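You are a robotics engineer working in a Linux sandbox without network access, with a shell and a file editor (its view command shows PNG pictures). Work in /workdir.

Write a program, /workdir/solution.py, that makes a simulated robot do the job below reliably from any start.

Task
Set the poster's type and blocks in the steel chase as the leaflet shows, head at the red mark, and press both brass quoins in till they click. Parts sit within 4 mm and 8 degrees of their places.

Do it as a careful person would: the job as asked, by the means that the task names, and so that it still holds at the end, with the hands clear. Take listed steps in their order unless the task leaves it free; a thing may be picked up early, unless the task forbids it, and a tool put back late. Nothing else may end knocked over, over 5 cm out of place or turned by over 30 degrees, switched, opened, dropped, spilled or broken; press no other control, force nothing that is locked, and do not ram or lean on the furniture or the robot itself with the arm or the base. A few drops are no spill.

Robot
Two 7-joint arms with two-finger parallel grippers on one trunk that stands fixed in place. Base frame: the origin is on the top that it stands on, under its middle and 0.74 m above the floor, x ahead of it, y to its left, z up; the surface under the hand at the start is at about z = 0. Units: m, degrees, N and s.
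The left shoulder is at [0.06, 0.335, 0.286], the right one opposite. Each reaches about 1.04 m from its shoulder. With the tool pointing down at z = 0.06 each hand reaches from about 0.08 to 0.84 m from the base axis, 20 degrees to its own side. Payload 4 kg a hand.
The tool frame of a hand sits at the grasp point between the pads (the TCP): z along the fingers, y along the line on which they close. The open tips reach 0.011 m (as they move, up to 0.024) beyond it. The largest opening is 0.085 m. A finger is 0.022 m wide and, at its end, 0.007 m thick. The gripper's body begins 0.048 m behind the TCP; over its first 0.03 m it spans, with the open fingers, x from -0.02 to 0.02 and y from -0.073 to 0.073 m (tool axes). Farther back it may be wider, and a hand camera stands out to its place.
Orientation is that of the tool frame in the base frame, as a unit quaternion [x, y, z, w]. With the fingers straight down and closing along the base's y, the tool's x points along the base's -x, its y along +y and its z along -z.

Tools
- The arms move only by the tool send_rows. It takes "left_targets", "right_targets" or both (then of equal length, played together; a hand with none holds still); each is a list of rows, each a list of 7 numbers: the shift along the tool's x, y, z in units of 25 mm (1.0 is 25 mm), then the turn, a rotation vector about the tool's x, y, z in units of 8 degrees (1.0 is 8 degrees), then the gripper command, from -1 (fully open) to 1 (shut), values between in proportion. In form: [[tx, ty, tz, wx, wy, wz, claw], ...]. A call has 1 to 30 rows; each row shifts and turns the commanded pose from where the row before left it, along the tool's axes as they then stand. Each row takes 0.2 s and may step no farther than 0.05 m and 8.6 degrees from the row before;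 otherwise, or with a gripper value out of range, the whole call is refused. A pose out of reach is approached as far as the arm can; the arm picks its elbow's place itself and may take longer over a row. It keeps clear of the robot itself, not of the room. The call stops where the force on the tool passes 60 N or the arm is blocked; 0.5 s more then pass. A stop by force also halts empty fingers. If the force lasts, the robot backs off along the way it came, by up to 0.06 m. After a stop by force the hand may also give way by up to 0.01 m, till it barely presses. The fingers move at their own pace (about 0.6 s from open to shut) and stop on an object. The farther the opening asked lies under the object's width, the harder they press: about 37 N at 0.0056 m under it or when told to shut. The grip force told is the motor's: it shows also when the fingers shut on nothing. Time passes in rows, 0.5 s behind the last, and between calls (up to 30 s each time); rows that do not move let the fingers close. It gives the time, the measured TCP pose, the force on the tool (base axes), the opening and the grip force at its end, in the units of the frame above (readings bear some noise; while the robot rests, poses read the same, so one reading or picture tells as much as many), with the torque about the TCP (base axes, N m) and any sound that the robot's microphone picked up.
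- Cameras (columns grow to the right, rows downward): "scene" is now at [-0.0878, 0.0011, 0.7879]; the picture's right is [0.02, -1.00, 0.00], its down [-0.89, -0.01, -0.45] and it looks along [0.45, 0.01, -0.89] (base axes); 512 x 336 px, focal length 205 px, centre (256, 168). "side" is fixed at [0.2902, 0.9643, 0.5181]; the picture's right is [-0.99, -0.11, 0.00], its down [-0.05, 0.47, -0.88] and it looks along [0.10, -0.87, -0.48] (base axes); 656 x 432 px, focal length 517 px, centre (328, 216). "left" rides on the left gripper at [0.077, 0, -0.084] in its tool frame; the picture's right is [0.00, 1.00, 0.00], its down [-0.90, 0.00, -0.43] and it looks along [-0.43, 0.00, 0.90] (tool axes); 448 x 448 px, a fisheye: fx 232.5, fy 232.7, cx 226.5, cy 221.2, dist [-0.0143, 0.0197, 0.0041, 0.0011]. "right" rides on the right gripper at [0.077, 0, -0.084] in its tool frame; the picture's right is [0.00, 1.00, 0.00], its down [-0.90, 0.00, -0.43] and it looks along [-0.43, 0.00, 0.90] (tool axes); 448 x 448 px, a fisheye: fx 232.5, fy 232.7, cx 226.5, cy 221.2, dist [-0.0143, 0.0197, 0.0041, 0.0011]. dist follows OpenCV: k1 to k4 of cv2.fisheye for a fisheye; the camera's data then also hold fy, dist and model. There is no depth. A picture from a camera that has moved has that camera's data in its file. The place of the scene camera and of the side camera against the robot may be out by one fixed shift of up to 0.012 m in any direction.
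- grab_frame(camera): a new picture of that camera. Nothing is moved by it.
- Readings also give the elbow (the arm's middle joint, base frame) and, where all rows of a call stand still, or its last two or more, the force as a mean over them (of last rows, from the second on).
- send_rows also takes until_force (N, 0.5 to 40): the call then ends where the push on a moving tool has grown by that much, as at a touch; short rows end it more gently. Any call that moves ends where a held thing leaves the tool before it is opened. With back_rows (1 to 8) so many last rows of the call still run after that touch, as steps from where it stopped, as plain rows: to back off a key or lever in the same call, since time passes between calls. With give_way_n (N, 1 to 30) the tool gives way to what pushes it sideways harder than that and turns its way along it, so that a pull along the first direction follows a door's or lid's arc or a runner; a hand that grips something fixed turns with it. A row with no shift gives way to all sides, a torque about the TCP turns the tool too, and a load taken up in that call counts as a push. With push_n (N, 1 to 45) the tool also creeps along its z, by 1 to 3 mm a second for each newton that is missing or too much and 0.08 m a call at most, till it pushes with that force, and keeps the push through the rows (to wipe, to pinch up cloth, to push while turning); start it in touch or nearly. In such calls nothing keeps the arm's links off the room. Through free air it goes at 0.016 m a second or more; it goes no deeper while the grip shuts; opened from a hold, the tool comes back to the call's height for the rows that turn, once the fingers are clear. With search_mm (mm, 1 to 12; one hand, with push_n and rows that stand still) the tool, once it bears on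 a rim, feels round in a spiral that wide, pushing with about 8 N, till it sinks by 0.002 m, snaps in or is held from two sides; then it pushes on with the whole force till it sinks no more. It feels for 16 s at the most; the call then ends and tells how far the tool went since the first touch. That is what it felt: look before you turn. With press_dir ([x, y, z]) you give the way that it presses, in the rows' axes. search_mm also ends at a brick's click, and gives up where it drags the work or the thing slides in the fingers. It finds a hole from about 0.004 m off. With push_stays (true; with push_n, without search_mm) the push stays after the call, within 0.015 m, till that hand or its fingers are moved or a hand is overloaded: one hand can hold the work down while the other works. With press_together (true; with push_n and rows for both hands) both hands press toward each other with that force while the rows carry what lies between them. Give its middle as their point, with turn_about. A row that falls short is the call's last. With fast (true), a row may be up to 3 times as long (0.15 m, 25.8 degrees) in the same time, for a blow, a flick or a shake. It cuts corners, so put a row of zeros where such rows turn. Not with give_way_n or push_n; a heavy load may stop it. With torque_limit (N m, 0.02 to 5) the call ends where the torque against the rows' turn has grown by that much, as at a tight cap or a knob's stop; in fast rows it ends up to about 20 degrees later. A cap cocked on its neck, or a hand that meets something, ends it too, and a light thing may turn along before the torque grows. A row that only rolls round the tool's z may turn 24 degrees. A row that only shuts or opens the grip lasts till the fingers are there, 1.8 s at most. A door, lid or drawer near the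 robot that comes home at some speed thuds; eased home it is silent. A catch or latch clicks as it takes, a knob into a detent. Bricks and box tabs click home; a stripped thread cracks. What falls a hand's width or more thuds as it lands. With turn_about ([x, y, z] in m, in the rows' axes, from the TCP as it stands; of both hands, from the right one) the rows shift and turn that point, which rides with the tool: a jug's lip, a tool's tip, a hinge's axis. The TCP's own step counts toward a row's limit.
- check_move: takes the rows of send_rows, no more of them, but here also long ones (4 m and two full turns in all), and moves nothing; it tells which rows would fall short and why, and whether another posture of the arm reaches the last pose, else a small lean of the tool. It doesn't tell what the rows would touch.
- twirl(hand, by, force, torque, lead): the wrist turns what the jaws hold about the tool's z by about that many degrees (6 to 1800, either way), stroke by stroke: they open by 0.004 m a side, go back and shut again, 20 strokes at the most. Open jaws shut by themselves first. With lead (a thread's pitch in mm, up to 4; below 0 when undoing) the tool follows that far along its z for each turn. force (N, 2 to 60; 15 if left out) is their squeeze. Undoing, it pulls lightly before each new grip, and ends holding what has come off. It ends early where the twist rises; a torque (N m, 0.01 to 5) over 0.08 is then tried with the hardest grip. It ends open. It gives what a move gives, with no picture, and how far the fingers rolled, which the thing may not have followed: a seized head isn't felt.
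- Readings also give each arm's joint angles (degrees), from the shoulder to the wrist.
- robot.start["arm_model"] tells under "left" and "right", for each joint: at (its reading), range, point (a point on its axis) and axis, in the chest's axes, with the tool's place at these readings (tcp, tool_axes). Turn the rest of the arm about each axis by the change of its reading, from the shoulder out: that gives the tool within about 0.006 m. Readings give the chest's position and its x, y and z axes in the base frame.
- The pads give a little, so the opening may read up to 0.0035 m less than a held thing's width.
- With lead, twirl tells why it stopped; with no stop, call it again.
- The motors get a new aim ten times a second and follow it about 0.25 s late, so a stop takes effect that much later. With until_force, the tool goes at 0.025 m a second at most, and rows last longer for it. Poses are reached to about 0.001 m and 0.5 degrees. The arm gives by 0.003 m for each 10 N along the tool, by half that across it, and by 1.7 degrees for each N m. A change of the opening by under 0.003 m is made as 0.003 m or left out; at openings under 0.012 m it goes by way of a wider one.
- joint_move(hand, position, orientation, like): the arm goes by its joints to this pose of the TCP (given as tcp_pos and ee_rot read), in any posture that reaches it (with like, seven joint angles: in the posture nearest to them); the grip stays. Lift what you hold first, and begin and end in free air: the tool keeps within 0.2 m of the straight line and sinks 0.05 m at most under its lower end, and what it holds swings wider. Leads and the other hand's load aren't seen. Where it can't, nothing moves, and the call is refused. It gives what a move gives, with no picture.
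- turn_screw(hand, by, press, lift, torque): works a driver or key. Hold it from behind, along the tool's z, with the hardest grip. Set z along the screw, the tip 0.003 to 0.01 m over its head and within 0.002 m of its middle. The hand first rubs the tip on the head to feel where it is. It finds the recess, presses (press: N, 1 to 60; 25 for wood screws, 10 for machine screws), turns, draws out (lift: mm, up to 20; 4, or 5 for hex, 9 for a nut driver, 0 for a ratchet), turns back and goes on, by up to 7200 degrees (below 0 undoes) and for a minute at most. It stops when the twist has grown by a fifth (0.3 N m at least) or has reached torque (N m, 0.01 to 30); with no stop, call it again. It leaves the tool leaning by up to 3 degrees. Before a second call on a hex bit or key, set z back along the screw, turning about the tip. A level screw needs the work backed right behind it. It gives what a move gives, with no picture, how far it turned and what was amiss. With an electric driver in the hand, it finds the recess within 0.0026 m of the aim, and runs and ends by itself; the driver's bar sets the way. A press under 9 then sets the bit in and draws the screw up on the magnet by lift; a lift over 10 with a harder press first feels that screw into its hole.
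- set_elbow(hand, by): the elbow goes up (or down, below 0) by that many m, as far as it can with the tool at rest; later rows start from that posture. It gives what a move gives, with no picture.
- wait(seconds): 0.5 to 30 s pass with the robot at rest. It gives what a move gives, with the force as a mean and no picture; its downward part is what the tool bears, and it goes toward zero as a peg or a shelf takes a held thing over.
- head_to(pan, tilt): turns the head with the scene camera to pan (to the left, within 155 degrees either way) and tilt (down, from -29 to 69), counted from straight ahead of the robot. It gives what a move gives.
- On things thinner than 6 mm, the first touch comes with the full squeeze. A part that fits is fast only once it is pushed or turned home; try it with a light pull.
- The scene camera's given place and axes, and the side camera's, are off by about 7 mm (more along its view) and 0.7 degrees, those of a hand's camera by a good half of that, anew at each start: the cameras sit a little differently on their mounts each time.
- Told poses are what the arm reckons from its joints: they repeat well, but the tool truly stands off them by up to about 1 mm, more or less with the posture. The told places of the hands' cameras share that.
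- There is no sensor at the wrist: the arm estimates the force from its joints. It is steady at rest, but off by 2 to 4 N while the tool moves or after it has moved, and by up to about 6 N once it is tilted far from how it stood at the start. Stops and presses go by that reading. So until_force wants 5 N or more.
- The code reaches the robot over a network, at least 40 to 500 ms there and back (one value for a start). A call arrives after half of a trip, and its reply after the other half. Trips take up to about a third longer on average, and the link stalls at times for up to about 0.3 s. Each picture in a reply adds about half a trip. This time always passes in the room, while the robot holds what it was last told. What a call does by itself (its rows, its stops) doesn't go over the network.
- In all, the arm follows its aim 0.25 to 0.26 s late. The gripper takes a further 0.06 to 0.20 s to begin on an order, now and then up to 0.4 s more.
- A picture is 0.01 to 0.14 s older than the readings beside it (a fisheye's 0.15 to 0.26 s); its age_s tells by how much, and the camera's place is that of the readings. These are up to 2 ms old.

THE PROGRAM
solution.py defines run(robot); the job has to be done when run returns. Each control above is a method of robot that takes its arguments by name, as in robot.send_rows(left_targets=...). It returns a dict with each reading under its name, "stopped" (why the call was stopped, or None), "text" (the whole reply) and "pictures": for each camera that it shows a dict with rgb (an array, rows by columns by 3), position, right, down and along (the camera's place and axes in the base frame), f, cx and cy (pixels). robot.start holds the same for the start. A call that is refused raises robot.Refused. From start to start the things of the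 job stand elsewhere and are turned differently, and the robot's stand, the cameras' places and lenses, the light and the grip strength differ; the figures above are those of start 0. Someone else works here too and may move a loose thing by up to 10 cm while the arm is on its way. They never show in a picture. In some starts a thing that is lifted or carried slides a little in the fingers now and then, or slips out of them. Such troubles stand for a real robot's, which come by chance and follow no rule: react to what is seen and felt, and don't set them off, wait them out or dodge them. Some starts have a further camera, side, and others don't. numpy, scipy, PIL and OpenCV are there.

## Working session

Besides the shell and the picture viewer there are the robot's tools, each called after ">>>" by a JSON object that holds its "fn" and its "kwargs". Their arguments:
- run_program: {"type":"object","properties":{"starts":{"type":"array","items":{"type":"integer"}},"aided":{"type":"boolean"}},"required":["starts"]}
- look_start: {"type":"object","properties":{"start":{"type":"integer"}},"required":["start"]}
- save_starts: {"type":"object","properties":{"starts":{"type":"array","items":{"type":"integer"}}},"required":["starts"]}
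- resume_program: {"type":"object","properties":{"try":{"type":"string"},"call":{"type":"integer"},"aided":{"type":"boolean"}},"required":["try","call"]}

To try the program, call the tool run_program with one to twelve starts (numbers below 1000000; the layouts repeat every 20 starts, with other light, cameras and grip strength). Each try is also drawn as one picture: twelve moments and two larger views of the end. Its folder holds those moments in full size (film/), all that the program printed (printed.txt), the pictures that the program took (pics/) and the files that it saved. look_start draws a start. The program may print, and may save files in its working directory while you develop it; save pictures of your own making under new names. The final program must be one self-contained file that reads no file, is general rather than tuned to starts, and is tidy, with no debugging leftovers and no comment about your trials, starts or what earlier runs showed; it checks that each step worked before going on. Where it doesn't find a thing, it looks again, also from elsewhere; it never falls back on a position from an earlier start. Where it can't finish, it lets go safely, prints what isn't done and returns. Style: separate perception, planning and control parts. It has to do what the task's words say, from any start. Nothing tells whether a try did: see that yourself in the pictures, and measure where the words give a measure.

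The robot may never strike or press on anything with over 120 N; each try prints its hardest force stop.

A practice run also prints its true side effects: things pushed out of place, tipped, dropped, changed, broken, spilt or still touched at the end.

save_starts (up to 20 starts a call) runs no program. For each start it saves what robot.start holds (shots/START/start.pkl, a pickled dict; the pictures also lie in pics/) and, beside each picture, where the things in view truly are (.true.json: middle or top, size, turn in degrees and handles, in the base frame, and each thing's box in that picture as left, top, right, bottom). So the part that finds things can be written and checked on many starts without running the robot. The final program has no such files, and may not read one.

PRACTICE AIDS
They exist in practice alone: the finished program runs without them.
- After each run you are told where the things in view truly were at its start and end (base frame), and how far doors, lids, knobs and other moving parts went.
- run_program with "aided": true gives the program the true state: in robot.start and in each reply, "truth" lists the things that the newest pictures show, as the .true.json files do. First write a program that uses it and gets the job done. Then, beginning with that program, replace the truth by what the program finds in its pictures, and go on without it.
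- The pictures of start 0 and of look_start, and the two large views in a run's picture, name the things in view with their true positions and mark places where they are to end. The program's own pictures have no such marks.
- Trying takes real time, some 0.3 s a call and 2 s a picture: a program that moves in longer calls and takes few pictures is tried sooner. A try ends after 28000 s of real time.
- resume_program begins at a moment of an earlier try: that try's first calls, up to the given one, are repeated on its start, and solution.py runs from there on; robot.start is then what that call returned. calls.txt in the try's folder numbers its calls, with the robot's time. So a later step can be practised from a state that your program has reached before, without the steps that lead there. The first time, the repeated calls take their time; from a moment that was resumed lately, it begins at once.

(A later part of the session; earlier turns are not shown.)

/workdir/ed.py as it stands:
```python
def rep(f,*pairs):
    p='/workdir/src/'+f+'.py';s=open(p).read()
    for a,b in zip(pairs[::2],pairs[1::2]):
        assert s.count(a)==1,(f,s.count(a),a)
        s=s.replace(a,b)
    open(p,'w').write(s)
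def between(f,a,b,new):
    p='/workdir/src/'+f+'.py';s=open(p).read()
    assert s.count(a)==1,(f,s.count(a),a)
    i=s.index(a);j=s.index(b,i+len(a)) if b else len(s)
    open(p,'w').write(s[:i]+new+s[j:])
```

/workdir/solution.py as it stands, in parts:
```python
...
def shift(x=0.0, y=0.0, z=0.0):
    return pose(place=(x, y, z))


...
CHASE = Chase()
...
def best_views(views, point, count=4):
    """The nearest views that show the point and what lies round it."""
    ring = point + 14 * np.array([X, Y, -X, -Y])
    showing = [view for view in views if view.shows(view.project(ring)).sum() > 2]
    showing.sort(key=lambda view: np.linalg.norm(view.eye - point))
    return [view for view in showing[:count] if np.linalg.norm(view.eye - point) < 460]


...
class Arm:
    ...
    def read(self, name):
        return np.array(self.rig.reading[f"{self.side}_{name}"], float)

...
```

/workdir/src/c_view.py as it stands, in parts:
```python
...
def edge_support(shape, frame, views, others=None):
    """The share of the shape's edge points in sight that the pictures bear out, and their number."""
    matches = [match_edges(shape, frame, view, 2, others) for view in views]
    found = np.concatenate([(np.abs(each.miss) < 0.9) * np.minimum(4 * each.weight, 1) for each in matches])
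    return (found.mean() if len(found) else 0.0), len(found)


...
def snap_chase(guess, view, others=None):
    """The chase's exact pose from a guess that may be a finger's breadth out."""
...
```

```bash
cd /workdir && grep -n "def snap_chase\|snap_chase(\|def best_views\|best_views(" src/*.py && python3 -c "
t=open('solution.py').read()
print('\n\n\n\n' in t, len(t.splitlines()))
i=t.find('\n\n\n\n')
while i>=0:
    print(repr(t[i-60:i+60])); i=t.find('\n\n\n\n',i+4)
"; cat mk.sh
```

```text
src/c_view.py:268:    return adjust(snap_chase(chase, first), views, (4, 4, 3, 3, 2, 2, 2))
src/c_view.py:271:def snap_chase(guess, view, others=None):
src/d_find.py:179:def best_views(views, point, count=4):
src/d_find.py:286:            nearest = best_views(views, guess[:3, 3])
src/d_find.py:448:                if best_views(views, part.frame[:3, 3]):
src/d_find.py:449:                    self.recheck(part, best_views(views, part.frame[:3, 3]))
src/h_job.py:103:        guesses = (snap_chase(guess, view) for guess in (self.bench.chase, spot_chase(view)[0]))
False 2095
cd /workdir; cat src/[a-h]_*.py $@ > solution.py; python3 -c "import ast;ast.parse(open('/workdir/solution.py').read())"; wc -l solution.py
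```

```bash
cd /workdir && sed -n 262,300p src/c_view.py && sed -n 175,195p src/d_find.py
```

```text
            drift = np.concatenate([offset(np.eye(4), camera.error), offset(level, frame)])
            step = robust_step(rows, matches, drift, slack, reach / 3)
            camera.error, frame = nudged(camera.error, step[:6]), nudged(frame, step[6:])
        return frame

    adjust(chase, [], (4, 3, 2))
    return adjust(snap_chase(chase, first), views, (4, 4, 3, 3, 2, 2, 2))


def snap_chase(guess, view, others=None):
    """The chase's exact pose from a guess that may be a finger's breadth out."""
    slack = (20, 20, 0.1, 0.02, 0.02, 10)
    fits = [fit_edges(CHASE, guess @ shift(x, y), [view], slack, others, (8, 6, 4, 2))
            for x, y in itertools.product((-16, -8, 0, 8, 16), repeat=2)]
    return max(fits, key=lambda frame: edge_support(CHASE, frame, [view], others)[0])


    best = np.argmax(supports - np.dot(surprises, (0.007, 0.002, 0.02)))
    return inverse(fits[best]) @ view.tool if supports[best] > 0.55 else None


def best_views(views, point, count=4):
    """The nearest views that show the point and what lies round it."""
    ring = point + 14 * np.array([X, Y, -X, -Y])
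    showing = [view for view in views if view.shows(view.project(ring)).sum() > 2]
    showing.sort(key=lambda view: np.linalg.norm(view.eye - point))
    return [view for view in showing[:count] if np.linalg.norm(view.eye - point) < 460]


def identify(shapes, guess, views, others, ground):
    """Sightings of those of the shapes that might lie about where the guess is, in any posture."""
    lattice, sightings = np.linspace(-6, 6, 4), []
    for rarity in range(3):
        tries = []
        for shape in shapes:
            yaws = (-5, 0, 5) if shape.is_stick else range(0, 360, 15)
            places = np.array([guess @ shift(x, y) @ turn(yaw * Z) for x in lattice for y in lattice for yaw in yaws])
            for posture in shape.postures[rarity]:
```

```bash
cd /workdir && cat src/h_job.py
```

```text
MOST_STEPS, MOST_STEPS_A_PART = 220, 30

# Where along its gap, and with how many newtons, a quoin is pressed in turn.
QUOIN_PRESSES = (0, 32), (2, 34), (-2, 34), (0, 45), (2.5, 45), (-2.5, 45), (4.5, 40), (-4.5, 40)


class Compositor:
    """Does the job part by part, looking at the outcome of each step."""

    def __init__(self, robot):
        self.rig = Rig(robot)
        self.planner = Planner(self.rig.arms)
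        self.arm, self.bench = self.rig.arms[0], None
        self.steps, self.searched, self.glimpses = 0, None, {}
        self.efforts, self.pushed = Counter(), Counter()

    # ---- Getting about ----

    def travel(self, end, load=None):
        if self.arm.twisted and load is None:
            with contextlib.suppress(Setback):
                self.arm.untwist()
        self.arm.raise_elbow()
        for way in itertools.islice(self.planner.ways(self.arm, end, load), 12):
            if self.arm.can_follow(way):
                return self.arm.must_follow(way + [end])
        raise NoWay("there is no clear way")

    def park(self):
        try:
            self.travel(self.arm.rest)
        except NoWay:
            self.arm.untwist()
        self.arm.parked = True

    def use(self, arm):
        if arm is not self.arm and not self.arm.parked:
            self.park()
        self.arm, arm.parked = arm, False

    # ---- Looking ----

    def views_from(self, stations):
        """A picture from over each (point, height, wrist roll) that the arm can get to."""
        views, self.arm.asked_opening = [], WIDE_OPEN
        for point, height, roll in stations:
            for tool in itertools.islice(self.planner.viewpoints(self.arm, point, height, roll), 0, 12, 4):
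                try:
                    self.travel(tool)
                except Setback:
                    continue
                views.append(self.arm.view())
                break
        return views

    def sweep_side(self, chase):
        side = np.sign(self.arm.reach.shoulder[1])
        stations = (-130, 150, 50), (80, 170, 30), (80, 310, 0), (-130, 290, 0), (-110, 430, -30), (80, 450, -60)
        return self.views_from([(chase[:3, 3] + (x, side * y, 0), 285, side * roll) for x, y, roll in stations])

    def find_chase(self):
        for pan in (None, 30, -30, 0):
            if pan is not None:
                self.rig.call("head_to", pan=pan, tilt=58)
            chase, match = spot_chase(self.rig.head_view())
            if match > 0.7:
                return chase
            for arm in self.rig.arms:
                self.use(arm)
            self.park()
        raise Setback("the chase is not to be seen")

    def learn_camera(self, chase):
        """Calibrates the working hand's camera at the chase; returns the chase's pose and the pictures."""
        arm, side = self.arm, np.sign(self.arm.reach.shoulder[1])
        for higher in (0, 25, 50):
            views = self.views_from([(chase[:3, 3], height + higher, side * roll)
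                                     for height, roll in ((250, -110), (165, -40), (210, 50))])
            if len(views) > 1:
                seen, match = spot_chase(views[0])
                chase = calibrate(arm.camera, views, seen if match > 0.7 else chase)
                arm.camera.wood = wood_colour(views, chase)
                if all(edge_support(CHASE, chase, [view])[0] > 0.55 for view in views):
                    return chase, views
        raise Setback("the chase is not made out from close by")

    def get_bearings(self):
        """Learns both hand cameras and finds the chase and all the parts."""
        chase, views = self.find_chase(), []
        for arm in self.rig.arms[::-1]:
            self.use(arm)
            chase, close = self.learn_camera(chase)
            views += close + self.sweep_side(chase)
        self.bench = self.planner.bench = Bench(chase, views)
        self.bench.add(find_parts(self.bench.missing(), views, self.bench.things()))

    def check_chase(self, views, held=None):
        """Whether the chase is about where it was; if not, finds it again from higher up."""
        if self.bench.follow_chase(views, held):
            return True
        self.arm.follow(straight(self.arm.aim, shift(z=max(220 - self.arm.aim[2, 3], 10)) @ self.arm.aim))
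        view = self.arm.view()
        guesses = (snap_chase(guess, view) for guess in (self.bench.chase, spot_chase(view)[0]))
        self.bench.follow_chase([view], guess=max(guesses, key=lambda guess: edge_support(CHASE, guess, [view])[0]))
        return False

    def search_near(self, point):
        """Looks from three sides and finds the loose parts round the point afresh."""
        bench, roll = self.bench, np.clip(self.arm.roll, -90, 90)
        ways = apply(turn(47 * self.steps * Z), [(50, 0, 0), (-35, 55, 0), (-35, -55, 0)])
        views = self.views_from([(point + way, 215, roll) for way in ways])
        if len(views) < 2:
            return
        if level_distance(point, bench.chase[:3, 3]) < 160:
            self.check_chase(views)
        bench.find_afresh(views, point)
        self.searched = self.steps

    def search_everywhere(self):
        bench, views = self.bench, []
        middle = bench.chase @ turn(47 * self.steps * Z) @ shift(25)
        for arm in sorted(self.rig.arms, key=lambda arm: arm.parked):
            self.use(arm)
            views += self.views_from([(middle[:3, 3], 260, 0)]) + self.sweep_side(middle)
        bench.find_afresh(views)

    def look_at(self, part, views):
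        """Checks the part in the pictures; if it is gone, searches round its place and returns None."""
        if self.bench.over_chase(part) and not self.check_chase(views):
            return None
        seen = self.bench.recheck(part, views)
        if not seen:
            self.search_near(part.frame[:3, 3])
        return seen

    def inspect(self, slot):
        """Looks at the part in this slot from the head's side and from the foot's."""
        bench, views = self.bench, []
        middle = shift(*bench.placed[slot].frame[:3, 3]) @ pose(bench.chase[:3, :3])
        arm, tools = self.planner.handiest([middle @ shift(0, aside, 68) @ DOWN for aside in (25, -35)])
        self.use(arm)
        arm.asked_opening = WIDE_OPEN
        for tool in tools:
            self.travel(tool)
            views.append(arm.view())
        seen = self.look_at(bench.unplace(slot), views)
        if seen and lies_near(misfit(seen, slot, bench.chase)):
            bench.place(seen, slot)

    def proofread(self):
        """Looks over the whole forme; returns the slots whose parts are not seen in their places."""
        bench, roll, faulty = self.bench, np.clip(self.arm.roll, -90, 90), []
        points = apply(bench.chase, [(0, -75, 0), (-35, 30, 0), (35, 30, 0)])
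        views = self.views_from([(point, 175, roll) for point in points])
        if not views or not bench.follow_chase(views):
            return SLOTS
        for slot, part in bench.placed.items():
            seen = examine(slot.shape, part.frame, views, bench.things(part), (2, 2, 1, 1, 1, 3))
            if seen.quality < 0.5 or not within_tolerance(misfit(seen, slot, bench.chase)):
                faulty.append(slot)
        return faulty

    # ---- Handling one part ----

    def pick(self, move):
        arm, grasp = self.arm, move.frame @ move.hold
        if apart(arm.aim, grasp)[1] > 15:
            self.travel(grasp @ shift(z=-HOVER))
        if arm.creep([grasp @ shift(z=-22), grasp]) and apart(arm.tool, grasp)[0] > 2.5:
            raise Setback("the fingers met something")
        arm.grip(0)
        self.bench.forget(move.part)
        if not -4.5 < arm.opening - move.width < 2 + move.part.shape.relief * abs(move.hold[2, 1]):
            raise Setback("the grip is not as wide as the part")

    def carry(self, move, goal):
        """Brings the part over the goal; returns how it then sits in the fingers, and the picture."""
        shape, arm = move.part.shape, self.arm
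        self.travel(settled(shape, goal, CARRY_HEIGHT) @ move.hold, shape.bulk.at(inverse(move.hold)))
        view = arm.view()
        if not arm.holding:
            raise Setback("the part slipped out")
        return find_in_hand(shape, move.hold, view), view

    def let_go(self, move, wider, ground):
        """Opens the fingers and draws the hand back; returns the part as it should now lie."""
        arm, shape = self.arm, move.part.shape
        frame = settled(shape, levelled(shape, arm.tool @ inverse(move.hold)), ground)
        arm.grip(move.width + wider)
        arm.move_to(arm.aim @ shift(z=-25), 13)
        return self.bench.grounded(Sighting(0, shape, frame))

    def put_down(self, move, slot):
        """Sets the held part down at its goal, which is chosen anew if the part has swung in the fingers."""
        hold, _ = self.carry(move, move.goal)
        if hold is not None and apart(hold, move.hold)[1] > 6:
            move = self.planner.rerouted(move, hold, slot)
            self.carry(move, move.goal)
        elif hold is not None:
            move = move._replace(hold=hold)
        self.arm.move_to(shift(z=25) @ move.goal @ move.hold)
        self.arm.creep([move.goal @ move.hold])
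        self.bench.add([self.let_go(move, 10, BOARD_TOP)])

    def press_in(self, seat, hold):
        """Presses the held quoin down till it clicks, trying harder and a little to either side if it does not."""
        arm = self.arm
        for along, force in QUOIN_PRESSES:
            if not self.rig.clicked:
                arm.creep([seat @ shift(along, -0.6, height) @ hold for height in (4.5, 1)])
            if not arm.holding:
                raise Setback("the quoin slipped out")
            arm.press(force)
            if self.rig.clicked:
                break
            arm.creep([shift(z=4.5) @ arm.aim])
        return self.rig.clicked

    def enter(self, move, slot, release, trial):
        """Takes the held part along its way into the chase; returns whether it got there."""
        arm, bench, seat = self.arm, self.bench, self.bench.chase @ shift(*slot.place)
        jutting = [misfit(bench.placed[each], each, bench.chase)[0] for each in bench.placed if each.line == slot.line]
        room = SIDE_ROOM + max(jutting + [0]) + trial
        way = [seat @ step @ move.hold for step in entry(slot, *release, room, trial)]
        arm.move_to(shift(z=8) @ way[0])
        if arm.creep(way) and apart(arm.tool, way[-1])[0] > 3.5:
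            return False
        return self.press_in(seat, move.hold) if slot.shape.is_quoin else True

    def set_in(self, move, slot):
        """Sets the held part down in the chase or, if it will not go in, on a free spot."""
        bench, planner, shape = self.bench, self.planner, slot.shape
        release = planner.release_point(slot, move.hold, move.width)
        for trial in range(3):
            hold, view = self.carry(move, bench.chase @ shift(*slot.place) @ entry(slot, *(release or (0, 0)))[0])
            move = move if hold is None else move._replace(hold=hold)
            release = planner.release_point(slot, move.hold, move.width)
            if not release or hold is None:
                break
            held = shape.bulk.at(self.arm.tool @ inverse(hold))
            if self.check_chase([view], held) and self.enter(move, slot, release, trial):
                part = self.let_go(move, LET_GO, bench.chase[2, 3])
                return bench.place(part._replace(quality=float(shape.is_quoin)), slot)
        else:
            bench.doubt_last_line()
        move = planner.with_goal(move, np.eye(4), slot, planner.resting_spots(move.part, slot, move.arm))
        if move.goal is None:
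            raise Setback("there is no free spot")
        return self.put_down(move, slot)

    def push_home(self, slot):
        bench, part = self.bench, self.bench.placed[slot]
        self.pushed[slot] += 1
        for stroke in self.planner.pushes(part, slot) or []:
            arm, (start, end) = self.planner.handiest(stroke)
            self.use(arm)
            arm.grip(0)
            self.travel(shift(z=14) @ start)
            arm.creep([start, end])
            moved = apart(arm.tool, end)[0] < 7
            bench.placed[slot] = Sighting(0, slot.shape, bench.chase @ shift(*slot.place) if moved else part.frame)
            away = shift(*3 * unit((start - end)[:3, 3])) @ arm.aim
            arm.must_follow([away] + straight(away, shift(z=25) @ away))

    def drag_clear(self, part):
        options = self.planner.drag(part)[:5]
        if options:
            arm, start, way = options[self.steps % len(options)]
            self.use(arm)
            arm.grip(0)
            self.travel(start @ shift(z=-15))
            arm.creep([start])
            arm.press(7, straight(arm.aim, shift(*way) @ arm.aim, 2))
            arm.move_to(arm.aim @ shift(z=-25))
        self.search_near(part.frame[:3, 3])

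    def fetch(self, slot, parts, wanted=True):
        """Takes one of the parts into the slot, or a stage nearer to it."""
        move = self.planner.next_move(parts, slot, wanted)
        if not move and self.searched != self.steps - 1:
            return self.search_near(parts[0].frame[:3, 3])
        tries = self.planner.count_try(move) if move else 0
        if tries % 4 == 0 or (tries == 1 and move.cost > CHANCY):
            return self.drag_clear(move.part if move else parts[0])
        self.use(move.arm)
        self.arm.asked_opening = move.opening
        self.travel(self.planner.lookout(move))
        views = [self.arm.view()] + self.glimpses.get(self.steps - 1, [])
        part = self.look_at(move.part, views)
        frames = [frame for frame in equal_poses(part) if apart(frame, move.frame)[1] < 15] if part else []
        if not frames:
            self.glimpses = {self.steps: views} if part else {}
            return None
        move = move._replace(part=part, frame=levelled(part.shape, frames[0]))
        self.rig.clicked, self.pushed[slot] = False, 0
        self.pick(move)
        return self.set_in(move, slot) if move.goal is None else self.put_down(move, slot)

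    # ---- The job ----

    def is_done(self, slot):
        part = self.bench and self.bench.placed.get(slot)
        return bool(part and part.quality) and (
            slot.shape.is_quoin or is_home(misfit(part, slot, self.bench.chase), self.pushed[slot]))

    def advance(self, slot):
        """Takes the one step that brings this slot nearer to being filled."""
        bench = self.bench
        if slot in bench.placed and self.pushed[slot] > 4:
            return self.fetch(slot, [bench.unplace(slot)])
        if slot in bench.placed:
            part = bench.placed[slot]
            released = not self.pushed[slot] and not is_home(misfit(part, slot, bench.chase), 0)
            return self.push_home(slot) if part.quality or released else self.inspect(slot)
        strays = [part for part in bench.loose if bench.over_chase(part)]
        parts = [part for part in strays or bench.loose if part.shape is slot.shape]
        for part in parts:
            if lies_near(misfit(part, slot, bench.chase)) and (
                    self.rig.clicked if slot.shape.is_quoin else self.planner.pushes(part, slot)):
                return bench.place(part, slot)
        if parts:
            return self.fetch(slot, parts)
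        if strays:
            return self.fetch(next(each for each in SLOTS if each.shape is strays[0].shape), strays[:1], False)
        return self.search_everywhere()

    def let_go_safely(self):
        """Lowers anything held till it rests, opens the fingers and lifts the hand."""
        arm = self.arm
        if arm.holding:
            arm.creep([shift(z=min(tip_reach(arm.opening) + 8 - arm.aim[2, 3], 0)) @ arm.aim])
        arm.grip(min(arm.opening + 8, WIDE_OPEN))
        arm.follow(straight(arm.aim, shift(z=40) @ arm.aim))

    def open_slots(self):
        return [slot for slot in SLOTS if not self.is_done(slot)]

    def set_forme(self):
        upset = None
        for self.steps in range(MOST_STEPS):
            slot = next(iter(self.open_slots()), None)
            if slot is None:
                return
            self.efforts[slot] += 1
            if self.efforts[slot] > MOST_STEPS_A_PART:
                raise Setback(f"the {slot.shape.name} would not go in")
            try:
                if upset is None:
                    self.advance(slot)
                else:
                    where, upset = upset, None
                    self.search_near(where)
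            except Setback as setback:
                print(f"Trying the {slot.shape.name} again:", str(setback).split(";")[0])
                if self.arm.holding or not isinstance(setback, NoWay):
                    upset = self.arm.tool[:3, 3]
                    self.let_go_safely()
        raise Setback("too many steps have gone wrong")

    def withdraw(self):
        try:
            self.let_go_safely()
            self.park()
        except Setback as setback:
            print("The hand could not be parked:", setback)


def run(robot):
    compositor = Compositor(robot)
    try:
        compositor.get_bearings()
        compositor.set_forme()
        amiss = compositor.proofread()
    except Setback as setback:
        print("Stopped:", setback)
        amiss = compositor.open_slots()
    finally:
        compositor.withdraw()
    if amiss:
        print("Not seen in place:", ", ".join(slot.shape.name for slot in amiss))
    else:
        print("The forme is set and both quoins have clicked.")
```

```bash
cd /workdir && rm -rf bak/src_026 && cp -r src bak/src_026 && python3 - <<'E'
from ed import *
rep('c_view', 'def snap_chase(guess, view, others=None):', 'def snap_chase(guess, view):',
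    'guess @ shift(x, y), [view], slack, others, (8, 6, 4, 2))', 'guess @ shift(x, y), [view], slack, None, (8, 6, 4, 2))',
    'edge_support(CHASE, frame, [view], others)[0])\n', 'edge_support(CHASE, frame, [view])[0])\n')
rep('d_find', 'def best_views(views, point, count=4):\n    """The nearest views', 'def best_views(views, point):\n    """The four nearest views',
    'showing[:count]', 'showing[:4]')
E
sh mk.sh; grep -n "def fit_edges\|def edge_support" src/*.py; sed -n 268,280p src/c_view.py; diff -r src bak/src_026; python3 -m pyflakes solution.py 2>&1 | head
```

```text
2095 solution.py
src/c_view.py:169:def fit_edges(shape, guess, views, slack, others=None, reaches=(4, 3, 2, 1.5)):
src/c_view.py:179:def edge_support(shape, frame, views, others=None):
    return adjust(snap_chase(chase, first), views, (4, 4, 3, 3, 2, 2, 2))


def snap_chase(guess, view):
    """The chase's exact pose from a guess that may be a finger's breadth out."""
    slack = (20, 20, 0.1, 0.02, 0.02, 10)
    fits = [fit_edges(CHASE, guess @ shift(x, y), [view], slack, None, (8, 6, 4, 2))
            for x, y in itertools.product((-16, -8, 0, 8, 16), repeat=2)]
    return max(fits, key=lambda frame: edge_support(CHASE, frame, [view])[0])


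diff -r src/c_view.py bak/src_026/c_view.py
271c271
< def snap_chase(guess, view):
---
> def snap_chase(guess, view, others=None):
274c274
<     fits = [fit_edges(CHASE, guess @ shift(x, y), [view], slack, None, (8, 6, 4, 2))
---
>     fits = [fit_edges(CHASE, guess @ shift(x, y), [view], slack, others, (8, 6, 4, 2))
276c276
<     return max(fits, key=lambda frame: edge_support(CHASE, frame, [view])[0])
---
>     return max(fits, key=lambda frame: edge_support(CHASE, frame, [view], others)[0])
diff -r src/d_find.py bak/src_026/d_find.py
179,180c179,180
< def best_views(views, point):
<     """The four nearest views that show the point and what lies round it."""
---
> def best_views(views, point, count=4):
>     """The nearest views that show the point and what lies round it."""
184c184
<     return [view for view in showing[:4] if np.linalg.norm(view.eye - point) < 460]
---
>     return [view for view in showing[:count] if np.linalg.norm(view.eye - point) < 460]
python3.13: No module named pyflakes
```

```bash
cd /workdir && python3 - <<'E'
from ed import *
rep('c_view', 'slack, None, (8, 6, 4, 2))', 'slack, reaches=(8, 6, 4, 2))')
E
sh mk.sh; python3 -c "import solution; print('ok')"; md5sum solution.py; cp solution.py bak/solution_final1.py
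```

```text
2095 solution.py
ok
de4c49b156b86ffd14d4d8be32b38eba  solution.py
```

>>> {"fn": "run_program", "kwargs": {"starts": [120,121,122,123,124,125,126]}}

```text
start 120: the program ran to its end; ended at 1090 s after 604 calls; force stops 0; side effects: none; picture: runs/026_start120/film.png
truly, at the start (base frame, m): steel chase middle [0.37, 0.08, 0.014], turned -90.0 degrees; wood letter p middle [0.37, 0.305, 0.018], turned -84.0 degrees; wood letter r middle [0.132, 0.257, 0.012], turned -167.0 degrees; wood letter i middle [0.315, 0.372, 0.018], turned -41.0 degrees; wood letter n middle [0.465, 0.305, 0.018], turned -97.0 degrees; wood letter t middle [0.491, 0.504, 0.018], turned 44.0 degrees; long spacing stick middle [0.48, -0.13, 0.013], turned -89.0 degrees; fern picture block middle [0.216, -0.088, 0.017], turned -164.0 degrees; short spacing stick middle [0.318, -0.326, 0.013], turned -160.0 degrees; fish picture block middle [0.235, -0.192, 0.018], turned 113.0 degrees; long spacing stick middle [0.422, -0.13, 0.013], turned -92.0 degrees; star ornament middle [0.43, 0.365, 0.018], turned -36.0 degrees; wood letter s middle [0.241, 0.234, 0.018], turned -164.0 degrees; wood letter a middle [0.443, 0.224, 0.018], turned 111.0 degrees; wood letter l middle [0.37, 0.23, 0.018], turned -93.0 degrees; wood letter e middle [0.37, 0.38, 0.018], turned -99.0 degrees
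truly, at the end (base frame, m): steel chase middle [0.37, 0.08, 0.014], turned -90.0 degrees; wood letter p middle [0.449, 0.018, 0.022], turned -90.0 degrees; wood letter r middle [0.449, 0.052, 0.022], turned -90.0 degrees; wood letter i middle [0.449, 0.079, 0.022], turned -90.0 degrees; wood letter n middle [0.449, 0.108, 0.022], turned -90.0 degrees; wood letter t middle [0.449, 0.144, 0.022], turned -90.0 degrees; long spacing stick middle [0.422, 0.08, 0.017], turned -90.0 degrees; fern picture block middle [0.388, 0.036, 0.022], turned -90.0 degrees; short spacing stick middle [0.388, 0.081, 0.017], turned -90.0 degrees; fish picture block middle [0.388, 0.124, 0.022], turned -90.0 degrees; long spacing stick middle [0.299, 0.08, 0.017], turned -90.0 degrees; star ornament middle [0.326, 0.15, 0.022], turned -90.0 degrees; wood letter s middle [0.326, 0.037, 0.022], turned -90.0 degrees; wood letter a middle [0.327, 0.07, 0.022], turned -90.0 degrees; wood letter l middle [0.326, 0.1, 0.022], turned -90.0 degrees; wood letter e middle [0.326, 0.126, 0.022], turned -90.0 degrees
The forme is set and both quoins have clicked.

start 121: the program ran to its end; ended at 949 s after 610 calls; force stops 0; side effects: none; picture: runs/026_start121/film.png
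truly, at the start (base frame, m): steel chase middle [0.371, 0.028, 0.014], turned -90.0 degrees; wood letter p middle [0.371, 0.253, 0.018], turned -84.0 degrees; wood letter r middle [0.316, 0.232, 0.018], turned 10.0 degrees; wood letter i middle [0.216, 0.351, 0.017], turned -77.0 degrees; wood letter n middle [0.505, 0.242, 0.018], turned -19.0 degrees; wood letter t middle [0.496, 0.464, 0.018], turned 101.0 degrees; long spacing stick middle [0.481, -0.182, 0.013], turned -89.0 degrees; fern picture block middle [0.281, -0.142, 0.018], turned -87.0 degrees; short spacing stick middle [0.263, -0.376, 0.013], turned -168.0 degrees; fish picture block middle [0.294, -0.279, 0.018], turned -112.0 degrees; long spacing stick middle [0.423, -0.182, 0.013], turned -92.0 degrees; star ornament middle [0.382, 0.339, 0.018], turned -142.0 degrees; wood letter s middle [0.286, 0.16, 0.018], turned -69.0 degrees; wood letter a middle [0.505, 0.172, 0.018], turned -22.0 degrees; wood letter l middle [0.424, 0.185, 0.018], turned -101.0 degrees; wood letter e middle [0.411, 0.422, 0.018], turned 27.0 degrees
truly, at the end (base frame, m): steel chase middle [0.372, 0.029, 0.014], turned -90.0 degrees; wood letter p middle [0.45, -0.034, 0.022], turned -90.0 degrees; wood letter r middle [0.45, 0.0, 0.022], turned -90.0 degrees; wood letter i middle [0.45, 0.027, 0.022], turned -90.0 degrees; wood letter n middle [0.45, 0.056, 0.022], turned 90.0 degrees; wood letter t middle [0.45, 0.092, 0.022], turned -90.0 degrees; long spacing stick middle [0.423, 0.029, 0.017], turned -90.0 degrees; fern picture block middle [0.389, -0.015, 0.022], turned -90.0 degrees; short spacing stick middle [0.389, 0.03, 0.017], turned -90.0 degrees; fish picture block middle [0.389, 0.073, 0.022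], turned -90.0 degrees; long spacing stick middle [0.301, 0.029, 0.017], turned -90.0 degrees; star ornament middle [0.328, -0.039, 0.022], turned 90.0 degrees; wood letter s middle [0.328, -0.014, 0.022], turned -90.0 degrees; wood letter a middle [0.328, 0.018, 0.022], turned -90.0 degrees; wood letter l middle [0.328, 0.049, 0.022], turned -90.0 degrees; wood letter e middle [0.328, 0.075, 0.022], turned -90.0 degrees
The forme is set and both quoins have clicked.

start 122: the program ran to its end; ended at 1000 s after 639 calls; force stops 0; side effects: none; picture: runs/026_start122/film.png
truly, at the start (base frame, m): steel chase middle [0.37, -0.02, 0.014], turned -90.0 degrees; wood letter p middle [0.37, 0.205, 0.018], turned -84.0 degrees; wood letter r middle [0.312, 0.222, 0.018], turned -94.0 degrees; wood letter i middle [0.12, 0.118, 0.012], turned 55.0 degrees; wood letter n middle [0.496, 0.197, 0.018], turned -45.0 degrees; wood letter t middle [0.508, 0.324, 0.018], turned -96.0 degrees; long spacing stick middle [0.48, -0.23, 0.013], turned -89.0 degrees; fern picture block middle [0.28, -0.19, 0.018], turned -87.0 degrees; short spacing stick middle [0.25, -0.423, 0.013], turned -131.0 degrees; fish picture block middle [0.229, -0.325, 0.018], turned 135.0 degrees; long spacing stick middle [0.422, -0.23, 0.013], turned -92.0 degrees; star ornament middle [0.568, 0.372, 0.012], turned 168.0 degrees; wood letter s middle [0.257, 0.165, 0.018], turned -129.0 degrees; wood letter a middle [0.424, 0.114, 0.018], turned 89.0 degrees; wood letter l middle [0.37, 0.13, 0.018], turned -93.0 degrees; wood letter e middle [0.39, 0.296, 0.018], turned -59.0 degrees
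truly, at the end (base frame, m): steel chase middle [0.37, -0.02, 0.014], turned -90.0 degrees; wood letter p middle [0.449, -0.082, 0.022], turned -90.0 degrees; wood letter r middle [0.449, -0.048, 0.022], turned -90.0 degrees; wood letter i middle [0.449, -0.021, 0.022], turned 90.0 degrees; wood letter n middle [0.449, 0.008, 0.022], turned -90.0 degrees; wood letter t middle [0.449, 0.044, 0.022], turned -90.0 degrees; long spacing stick middle [0.3, -0.019, 0.017], turned -90.0 degrees; fern picture block middle [0.388, -0.063, 0.022], turned -90.0 degrees; short spacing stick middle [0.388, -0.019, 0.017], turned -90.0 degrees; fish picture block middle [0.388, 0.025, 0.022], turned -90.0 degrees; long spacing stick middle [0.354, -0.02, 0.017], turned -90.0 degrees; star ornament middle [0.327, 0.05, 0.022], turned 90.0 degrees; wood letter s middle [0.327, -0.062, 0.022], turned -90.0 degrees; wood letter a middle [0.327, -0.03, 0.022], turned -90.0 degrees; wood letter l middle [0.327, 0.001, 0.022], turned -90.0 degrees; wood letter e middle [0.327, 0.026, 0.022], turned -90.0 degrees
Trying the long stick again: stopped in row 6 (right hand): the held thing left the tool
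The forme is set and both quoins have clicked.

start 123: the program ran to its end; ended at 929 s after 622 calls; force stops 0; side effects: none; picture: runs/026_start123/film.png
truly, at the start (base frame, m): steel chase middle [0.37, 0.08, 0.014], turned -90.0 degrees; wood letter p middle [0.37, 0.305, 0.018], turned -84.0 degrees; wood letter r middle [0.207, 0.332, 0.016], turned 101.0 degrees; wood letter i middle [0.301, 0.417, 0.018], turned -13.0 degrees; wood letter n middle [0.462, 0.292, 0.018], turned 120.0 degrees; wood letter t middle [0.458, 0.491, 0.018], turned 5.0 degrees; long spacing stick middle [0.48, -0.13, 0.013], turned -89.0 degrees; fern picture block middle [0.28, -0.09, 0.018], turned -87.0 degrees; short spacing stick middle [0.225, -0.299, 0.013], turned 42.0 degrees; fish picture block middle [0.293, -0.179, 0.018], turned 173.0 degrees; long spacing stick middle [0.422, -0.13, 0.013], turned -92.0 degrees; star ornament middle [0.534, 0.463, 0.015], turned 135.0 degrees; wood letter s middle [0.29, 0.25, 0.018], turned 170.0 degrees; wood letter a middle [0.478, 0.224, 0.018], turned 145.0 degrees; wood letter l middle [0.409, 0.208, 0.018], turned 3.0 degrees; wood letter e middle [0.408, 0.426, 0.018], turned 66.0 degrees
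truly, at the end (base frame, m): steel chase middle [0.37, 0.081, 0.014], turned -90.0 degrees; wood letter p middle [0.448, 0.018, 0.022], turned -90.0 degrees; wood letter r middle [0.449, 0.052, 0.022], turned -90.0 degrees; wood letter i middle [0.449, 0.079, 0.022], turned -90.0 degrees; wood letter n middle [0.449, 0.108, 0.022], turned 90.0 degrees; wood letter t middle [0.449, 0.144, 0.022], turned -90.0 degrees; long spacing stick middle [0.422, 0.08, 0.017], turned -90.0 degrees; fern picture block middle [0.388, 0.038, 0.022], turned -90.0 degrees; short spacing stick middle [0.388, 0.082, 0.017], turned -90.0 degrees; fish picture block middle [0.388, 0.125, 0.022], turned -90.0 degrees; long spacing stick middle [0.299, 0.081, 0.017], turned -90.0 degrees; star ornament middle [0.327, 0.15, 0.022], turned 90.0 degrees; wood letter s middle [0.326, 0.038, 0.022], turned -90.0 degrees; wood letter a middle [0.327, 0.07, 0.022], turned -90.0 degrees; wood letter l middle [0.327, 0.101, 0.022], turned -90.0 degrees; wood letter e middle [0.327, 0.127, 0.022], turned -90.0 degrees
Trying the quoin again: stopped in row 5 (right hand): the held thing left the tool
The forme is set and both quoins have clicked.

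start 124: the program ran to its end; ended at 1011 s after 661 calls; force stops 0; side effects: none; picture: runs/026_start124/film.png
truly, at the start (base frame, m): steel chase middle [0.32, 0.03, 0.014], turned -90.0 degrees; wood letter p middle [0.363, 0.225, 0.018], turned -179.0 degrees; wood letter r middle [0.202, 0.297, 0.018], turned 3.0 degrees; wood letter i middle [0.203, 0.353, 0.018], turned -52.0 degrees; wood letter n middle [0.415, 0.255, 0.018], turned -97.0 degrees; wood letter t middle [0.525, 0.44, 0.012], turned 42.0 degrees; long spacing stick middle [0.43, -0.18, 0.013], turned -89.0 degrees; fern picture block middle [0.184, -0.147, 0.018], turned 13.0 degrees; short spacing stick middle [0.462, -0.293, 0.013], turned 179.0 degrees; fish picture block middle [0.202, -0.276, 0.018], turned 131.0 degrees; long spacing stick middle [0.375, -0.164, 0.013], turned 104.0 degrees; star ornament middle [0.434, 0.476, 0.017], turned 24.0 degrees; wood letter s middle [0.225, 0.18, 0.018], turned -83.0 degrees; wood letter a middle [0.453, 0.196, 0.018], turned 102.0 degrees; wood letter l middle [0.31, 0.202, 0.018], turned 22.0 degrees; wood letter e middle [0.336, 0.364, 0.018], turned 84.0 degrees
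truly, at the end (base frame, m): steel chase middle [0.32, 0.03, 0.014], turned -90.0 degrees; wood letter p middle [0.399, -0.032, 0.022], turned -90.0 degrees; wood letter r middle [0.399, 0.002, 0.022], turned -90.0 degrees; wood letter i middle [0.399, 0.029, 0.022], turned -90.0 degrees; wood letter n middle [0.399, 0.058, 0.022], turned -90.0 degrees; wood letter t middle [0.399, 0.094, 0.022], turned -90.0 degrees; long spacing stick middle [0.372, 0.031, 0.017], turned -90.0 degrees; fern picture block middle [0.338, -0.013, 0.022], turned -90.0 degrees; short spacing stick middle [0.338, 0.031, 0.017], turned -90.0 degrees; fish picture block middle [0.338, 0.075, 0.022], turned -90.0 degrees; long spacing stick middle [0.249, 0.03, 0.017], turned 90.0 degrees; star ornament middle [0.277, 0.1, 0.022], turned -90.0 degrees; wood letter s middle [0.276, -0.012, 0.022], turned -90.0 degrees; wood letter a middle [0.276, 0.02, 0.022], turned -90.0 degrees; wood letter l middle [0.276, 0.051, 0.022], turned -90.0 degrees; wood letter e middle [0.276, 0.076, 0.022], turned -90.0 degrees
Trying the letter I again: stopped in row 8 (left hand): the held thing left the tool
Trying the long stick again: stopped in row 6 (left hand): the held thing left the tool
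Trying the quoin again: stopped in row 5 (right hand): the held thing left the tool
Trying the quoin again: stopped in row 9 (right hand): the held thing left the tool
The forme is set and both quoins have clicked.

start 125: the program ran to its end; ended at 984 s after 616 calls; force stops 0; side effects: none; picture: runs/026_start125/film.png
truly, at the start (base frame, m): steel chase middle [0.37, -0.02, 0.014], turned -90.0 degrees; wood letter p middle [0.37, 0.205, 0.018], turned -84.0 degrees; wood letter r middle [0.209, 0.268, 0.016], turned 167.0 degrees; wood letter i middle [0.329, 0.288, 0.018], turned -66.0 degrees; wood letter n middle [0.465, 0.205, 0.018], turned -97.0 degrees; wood letter t middle [0.564, 0.47, 0.012], turned -26.0 degrees; long spacing stick middle [0.48, -0.23, 0.013], turned -89.0 degrees; fern picture block middle [0.248, -0.19, 0.018], turned 65.0 degrees; short spacing stick middle [0.398, -0.354, 0.013], turned 167.0 degrees; fish picture block middle [0.248, -0.309, 0.018], turned -111.0 degrees; long spacing stick middle [0.422, -0.23, 0.013], turned -92.0 degrees; star ornament middle [0.551, 0.377, 0.011], turned -4.0 degrees; wood letter s middle [0.3, 0.157, 0.018], turned 96.0 degrees; wood letter a middle [0.449, 0.13, 0.018], turned 115.0 degrees; wood letter l middle [0.386, 0.129, 0.018], turned 164.0 degrees; wood letter e middle [0.394, 0.302, 0.018], turned -62.0 degrees
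truly, at the end (base frame, m): steel chase middle [0.37, -0.02, 0.014], turned -90.0 degrees; wood letter p middle [0.448, -0.082, 0.022], turned -90.0 degrees; wood letter r middle [0.448, -0.048, 0.022], turned -90.0 degrees; wood letter i middle [0.449, -0.021, 0.022], turned -90.0 degrees; wood letter n middle [0.449, 0.008, 0.022], turned -90.0 degrees; wood letter t middle [0.449, 0.044, 0.022], turned -90.0 degrees; long spacing stick middle [0.422, -0.019, 0.017], turned -90.0 degrees; fern picture block middle [0.387, -0.062, 0.022], turned -90.0 degrees; short spacing stick middle [0.387, -0.019, 0.017], turned -90.0 degrees; fish picture block middle [0.387, 0.025, 0.022], turned -90.0 degrees; long spacing stick middle [0.353, -0.02, 0.017], turned -90.0 degrees; star ornament middle [0.326, -0.087, 0.022], turned 90.0 degrees; wood letter s middle [0.326, -0.062, 0.022], turned 90.0 degrees; wood letter a middle [0.326, -0.03, 0.022], turned -90.0 degrees; wood letter l middle [0.326, 0.001, 0.022], turned -90.0 degrees; wood letter e middle [0.326, 0.026, 0.022], turned -90.0 degrees
The forme is set and both quoins have clicked.

start 126: the program ran to its end; ended at 914 s after 588 calls; force stops 0; side effects: none; picture: runs/026_start126/film.png
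truly, at the start (base frame, m): steel chase middle [0.37, -0.02, 0.014], turned -90.0 degrees; wood letter p middle [0.382, 0.193, 0.018], turned 11.0 degrees; wood letter r middle [0.248, 0.193, 0.018], turned 171.0 degrees; wood letter i middle [0.183, 0.353, 0.012], turned -11.0 degrees; wood letter n middle [0.465, 0.205, 0.018], turned -97.0 degrees; wood letter t middle [0.482, 0.425, 0.017], turned -145.0 degrees; long spacing stick middle [0.48, -0.23, 0.013], turned -89.0 degrees; fern picture block middle [0.243, -0.187, 0.018], turned -14.0 degrees; short spacing stick middle [0.532, -0.287, 0.011], turned -52.0 degrees; fish picture block middle [0.236, -0.286, 0.018], turned 55.0 degrees; long spacing stick middle [0.422, -0.23, 0.013], turned -92.0 degrees; star ornament middle [0.401, 0.406, 0.018], turned 61.0 degrees; wood letter s middle [0.307, 0.136, 0.018], turned -106.0 degrees; wood letter a middle [0.465, 0.13, 0.018], turned -86.0 degrees; wood letter l middle [0.37, 0.13, 0.018], turned -93.0 degrees; wood letter e middle [0.384, 0.296, 0.018], turned 125.0 degrees
truly, at the end (base frame, m): steel chase middle [0.37, -0.019, 0.014], turned -90.0 degrees; wood letter p middle [0.449, -0.082, 0.022], turned -90.0 degrees; wood letter r middle [0.449, -0.048, 0.022], turned -90.0 degrees; wood letter i middle [0.449, -0.021, 0.022], turned -90.0 degrees; wood letter n middle [0.449, 0.008, 0.022], turned -90.0 degrees; wood letter t middle [0.449, 0.044, 0.022], turned -90.0 degrees; long spacing stick middle [0.422, -0.019, 0.017], turned -90.0 degrees; fern picture block middle [0.388, -0.064, 0.022], turned -90.0 degrees; short spacing stick middle [0.388, -0.019, 0.017], turned -90.0 degrees; fish picture block middle [0.388, 0.025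, 0.022], turned -90.0 degrees; long spacing stick middle [0.299, -0.02, 0.017], turned -90.0 degrees; star ornament middle [0.327, 0.05, 0.022], turned -90.0 degrees; wood letter s middle [0.326, -0.062, 0.022], turned -90.0 degrees; wood letter a middle [0.327, -0.03, 0.022], turned -90.0 degrees; wood letter l middle [0.327, 0.001, 0.022], turned -90.0 degrees; wood letter e middle [0.326, 0.027, 0.022], turned -90.0 degrees
The forme is set and both quoins have clicked.
```

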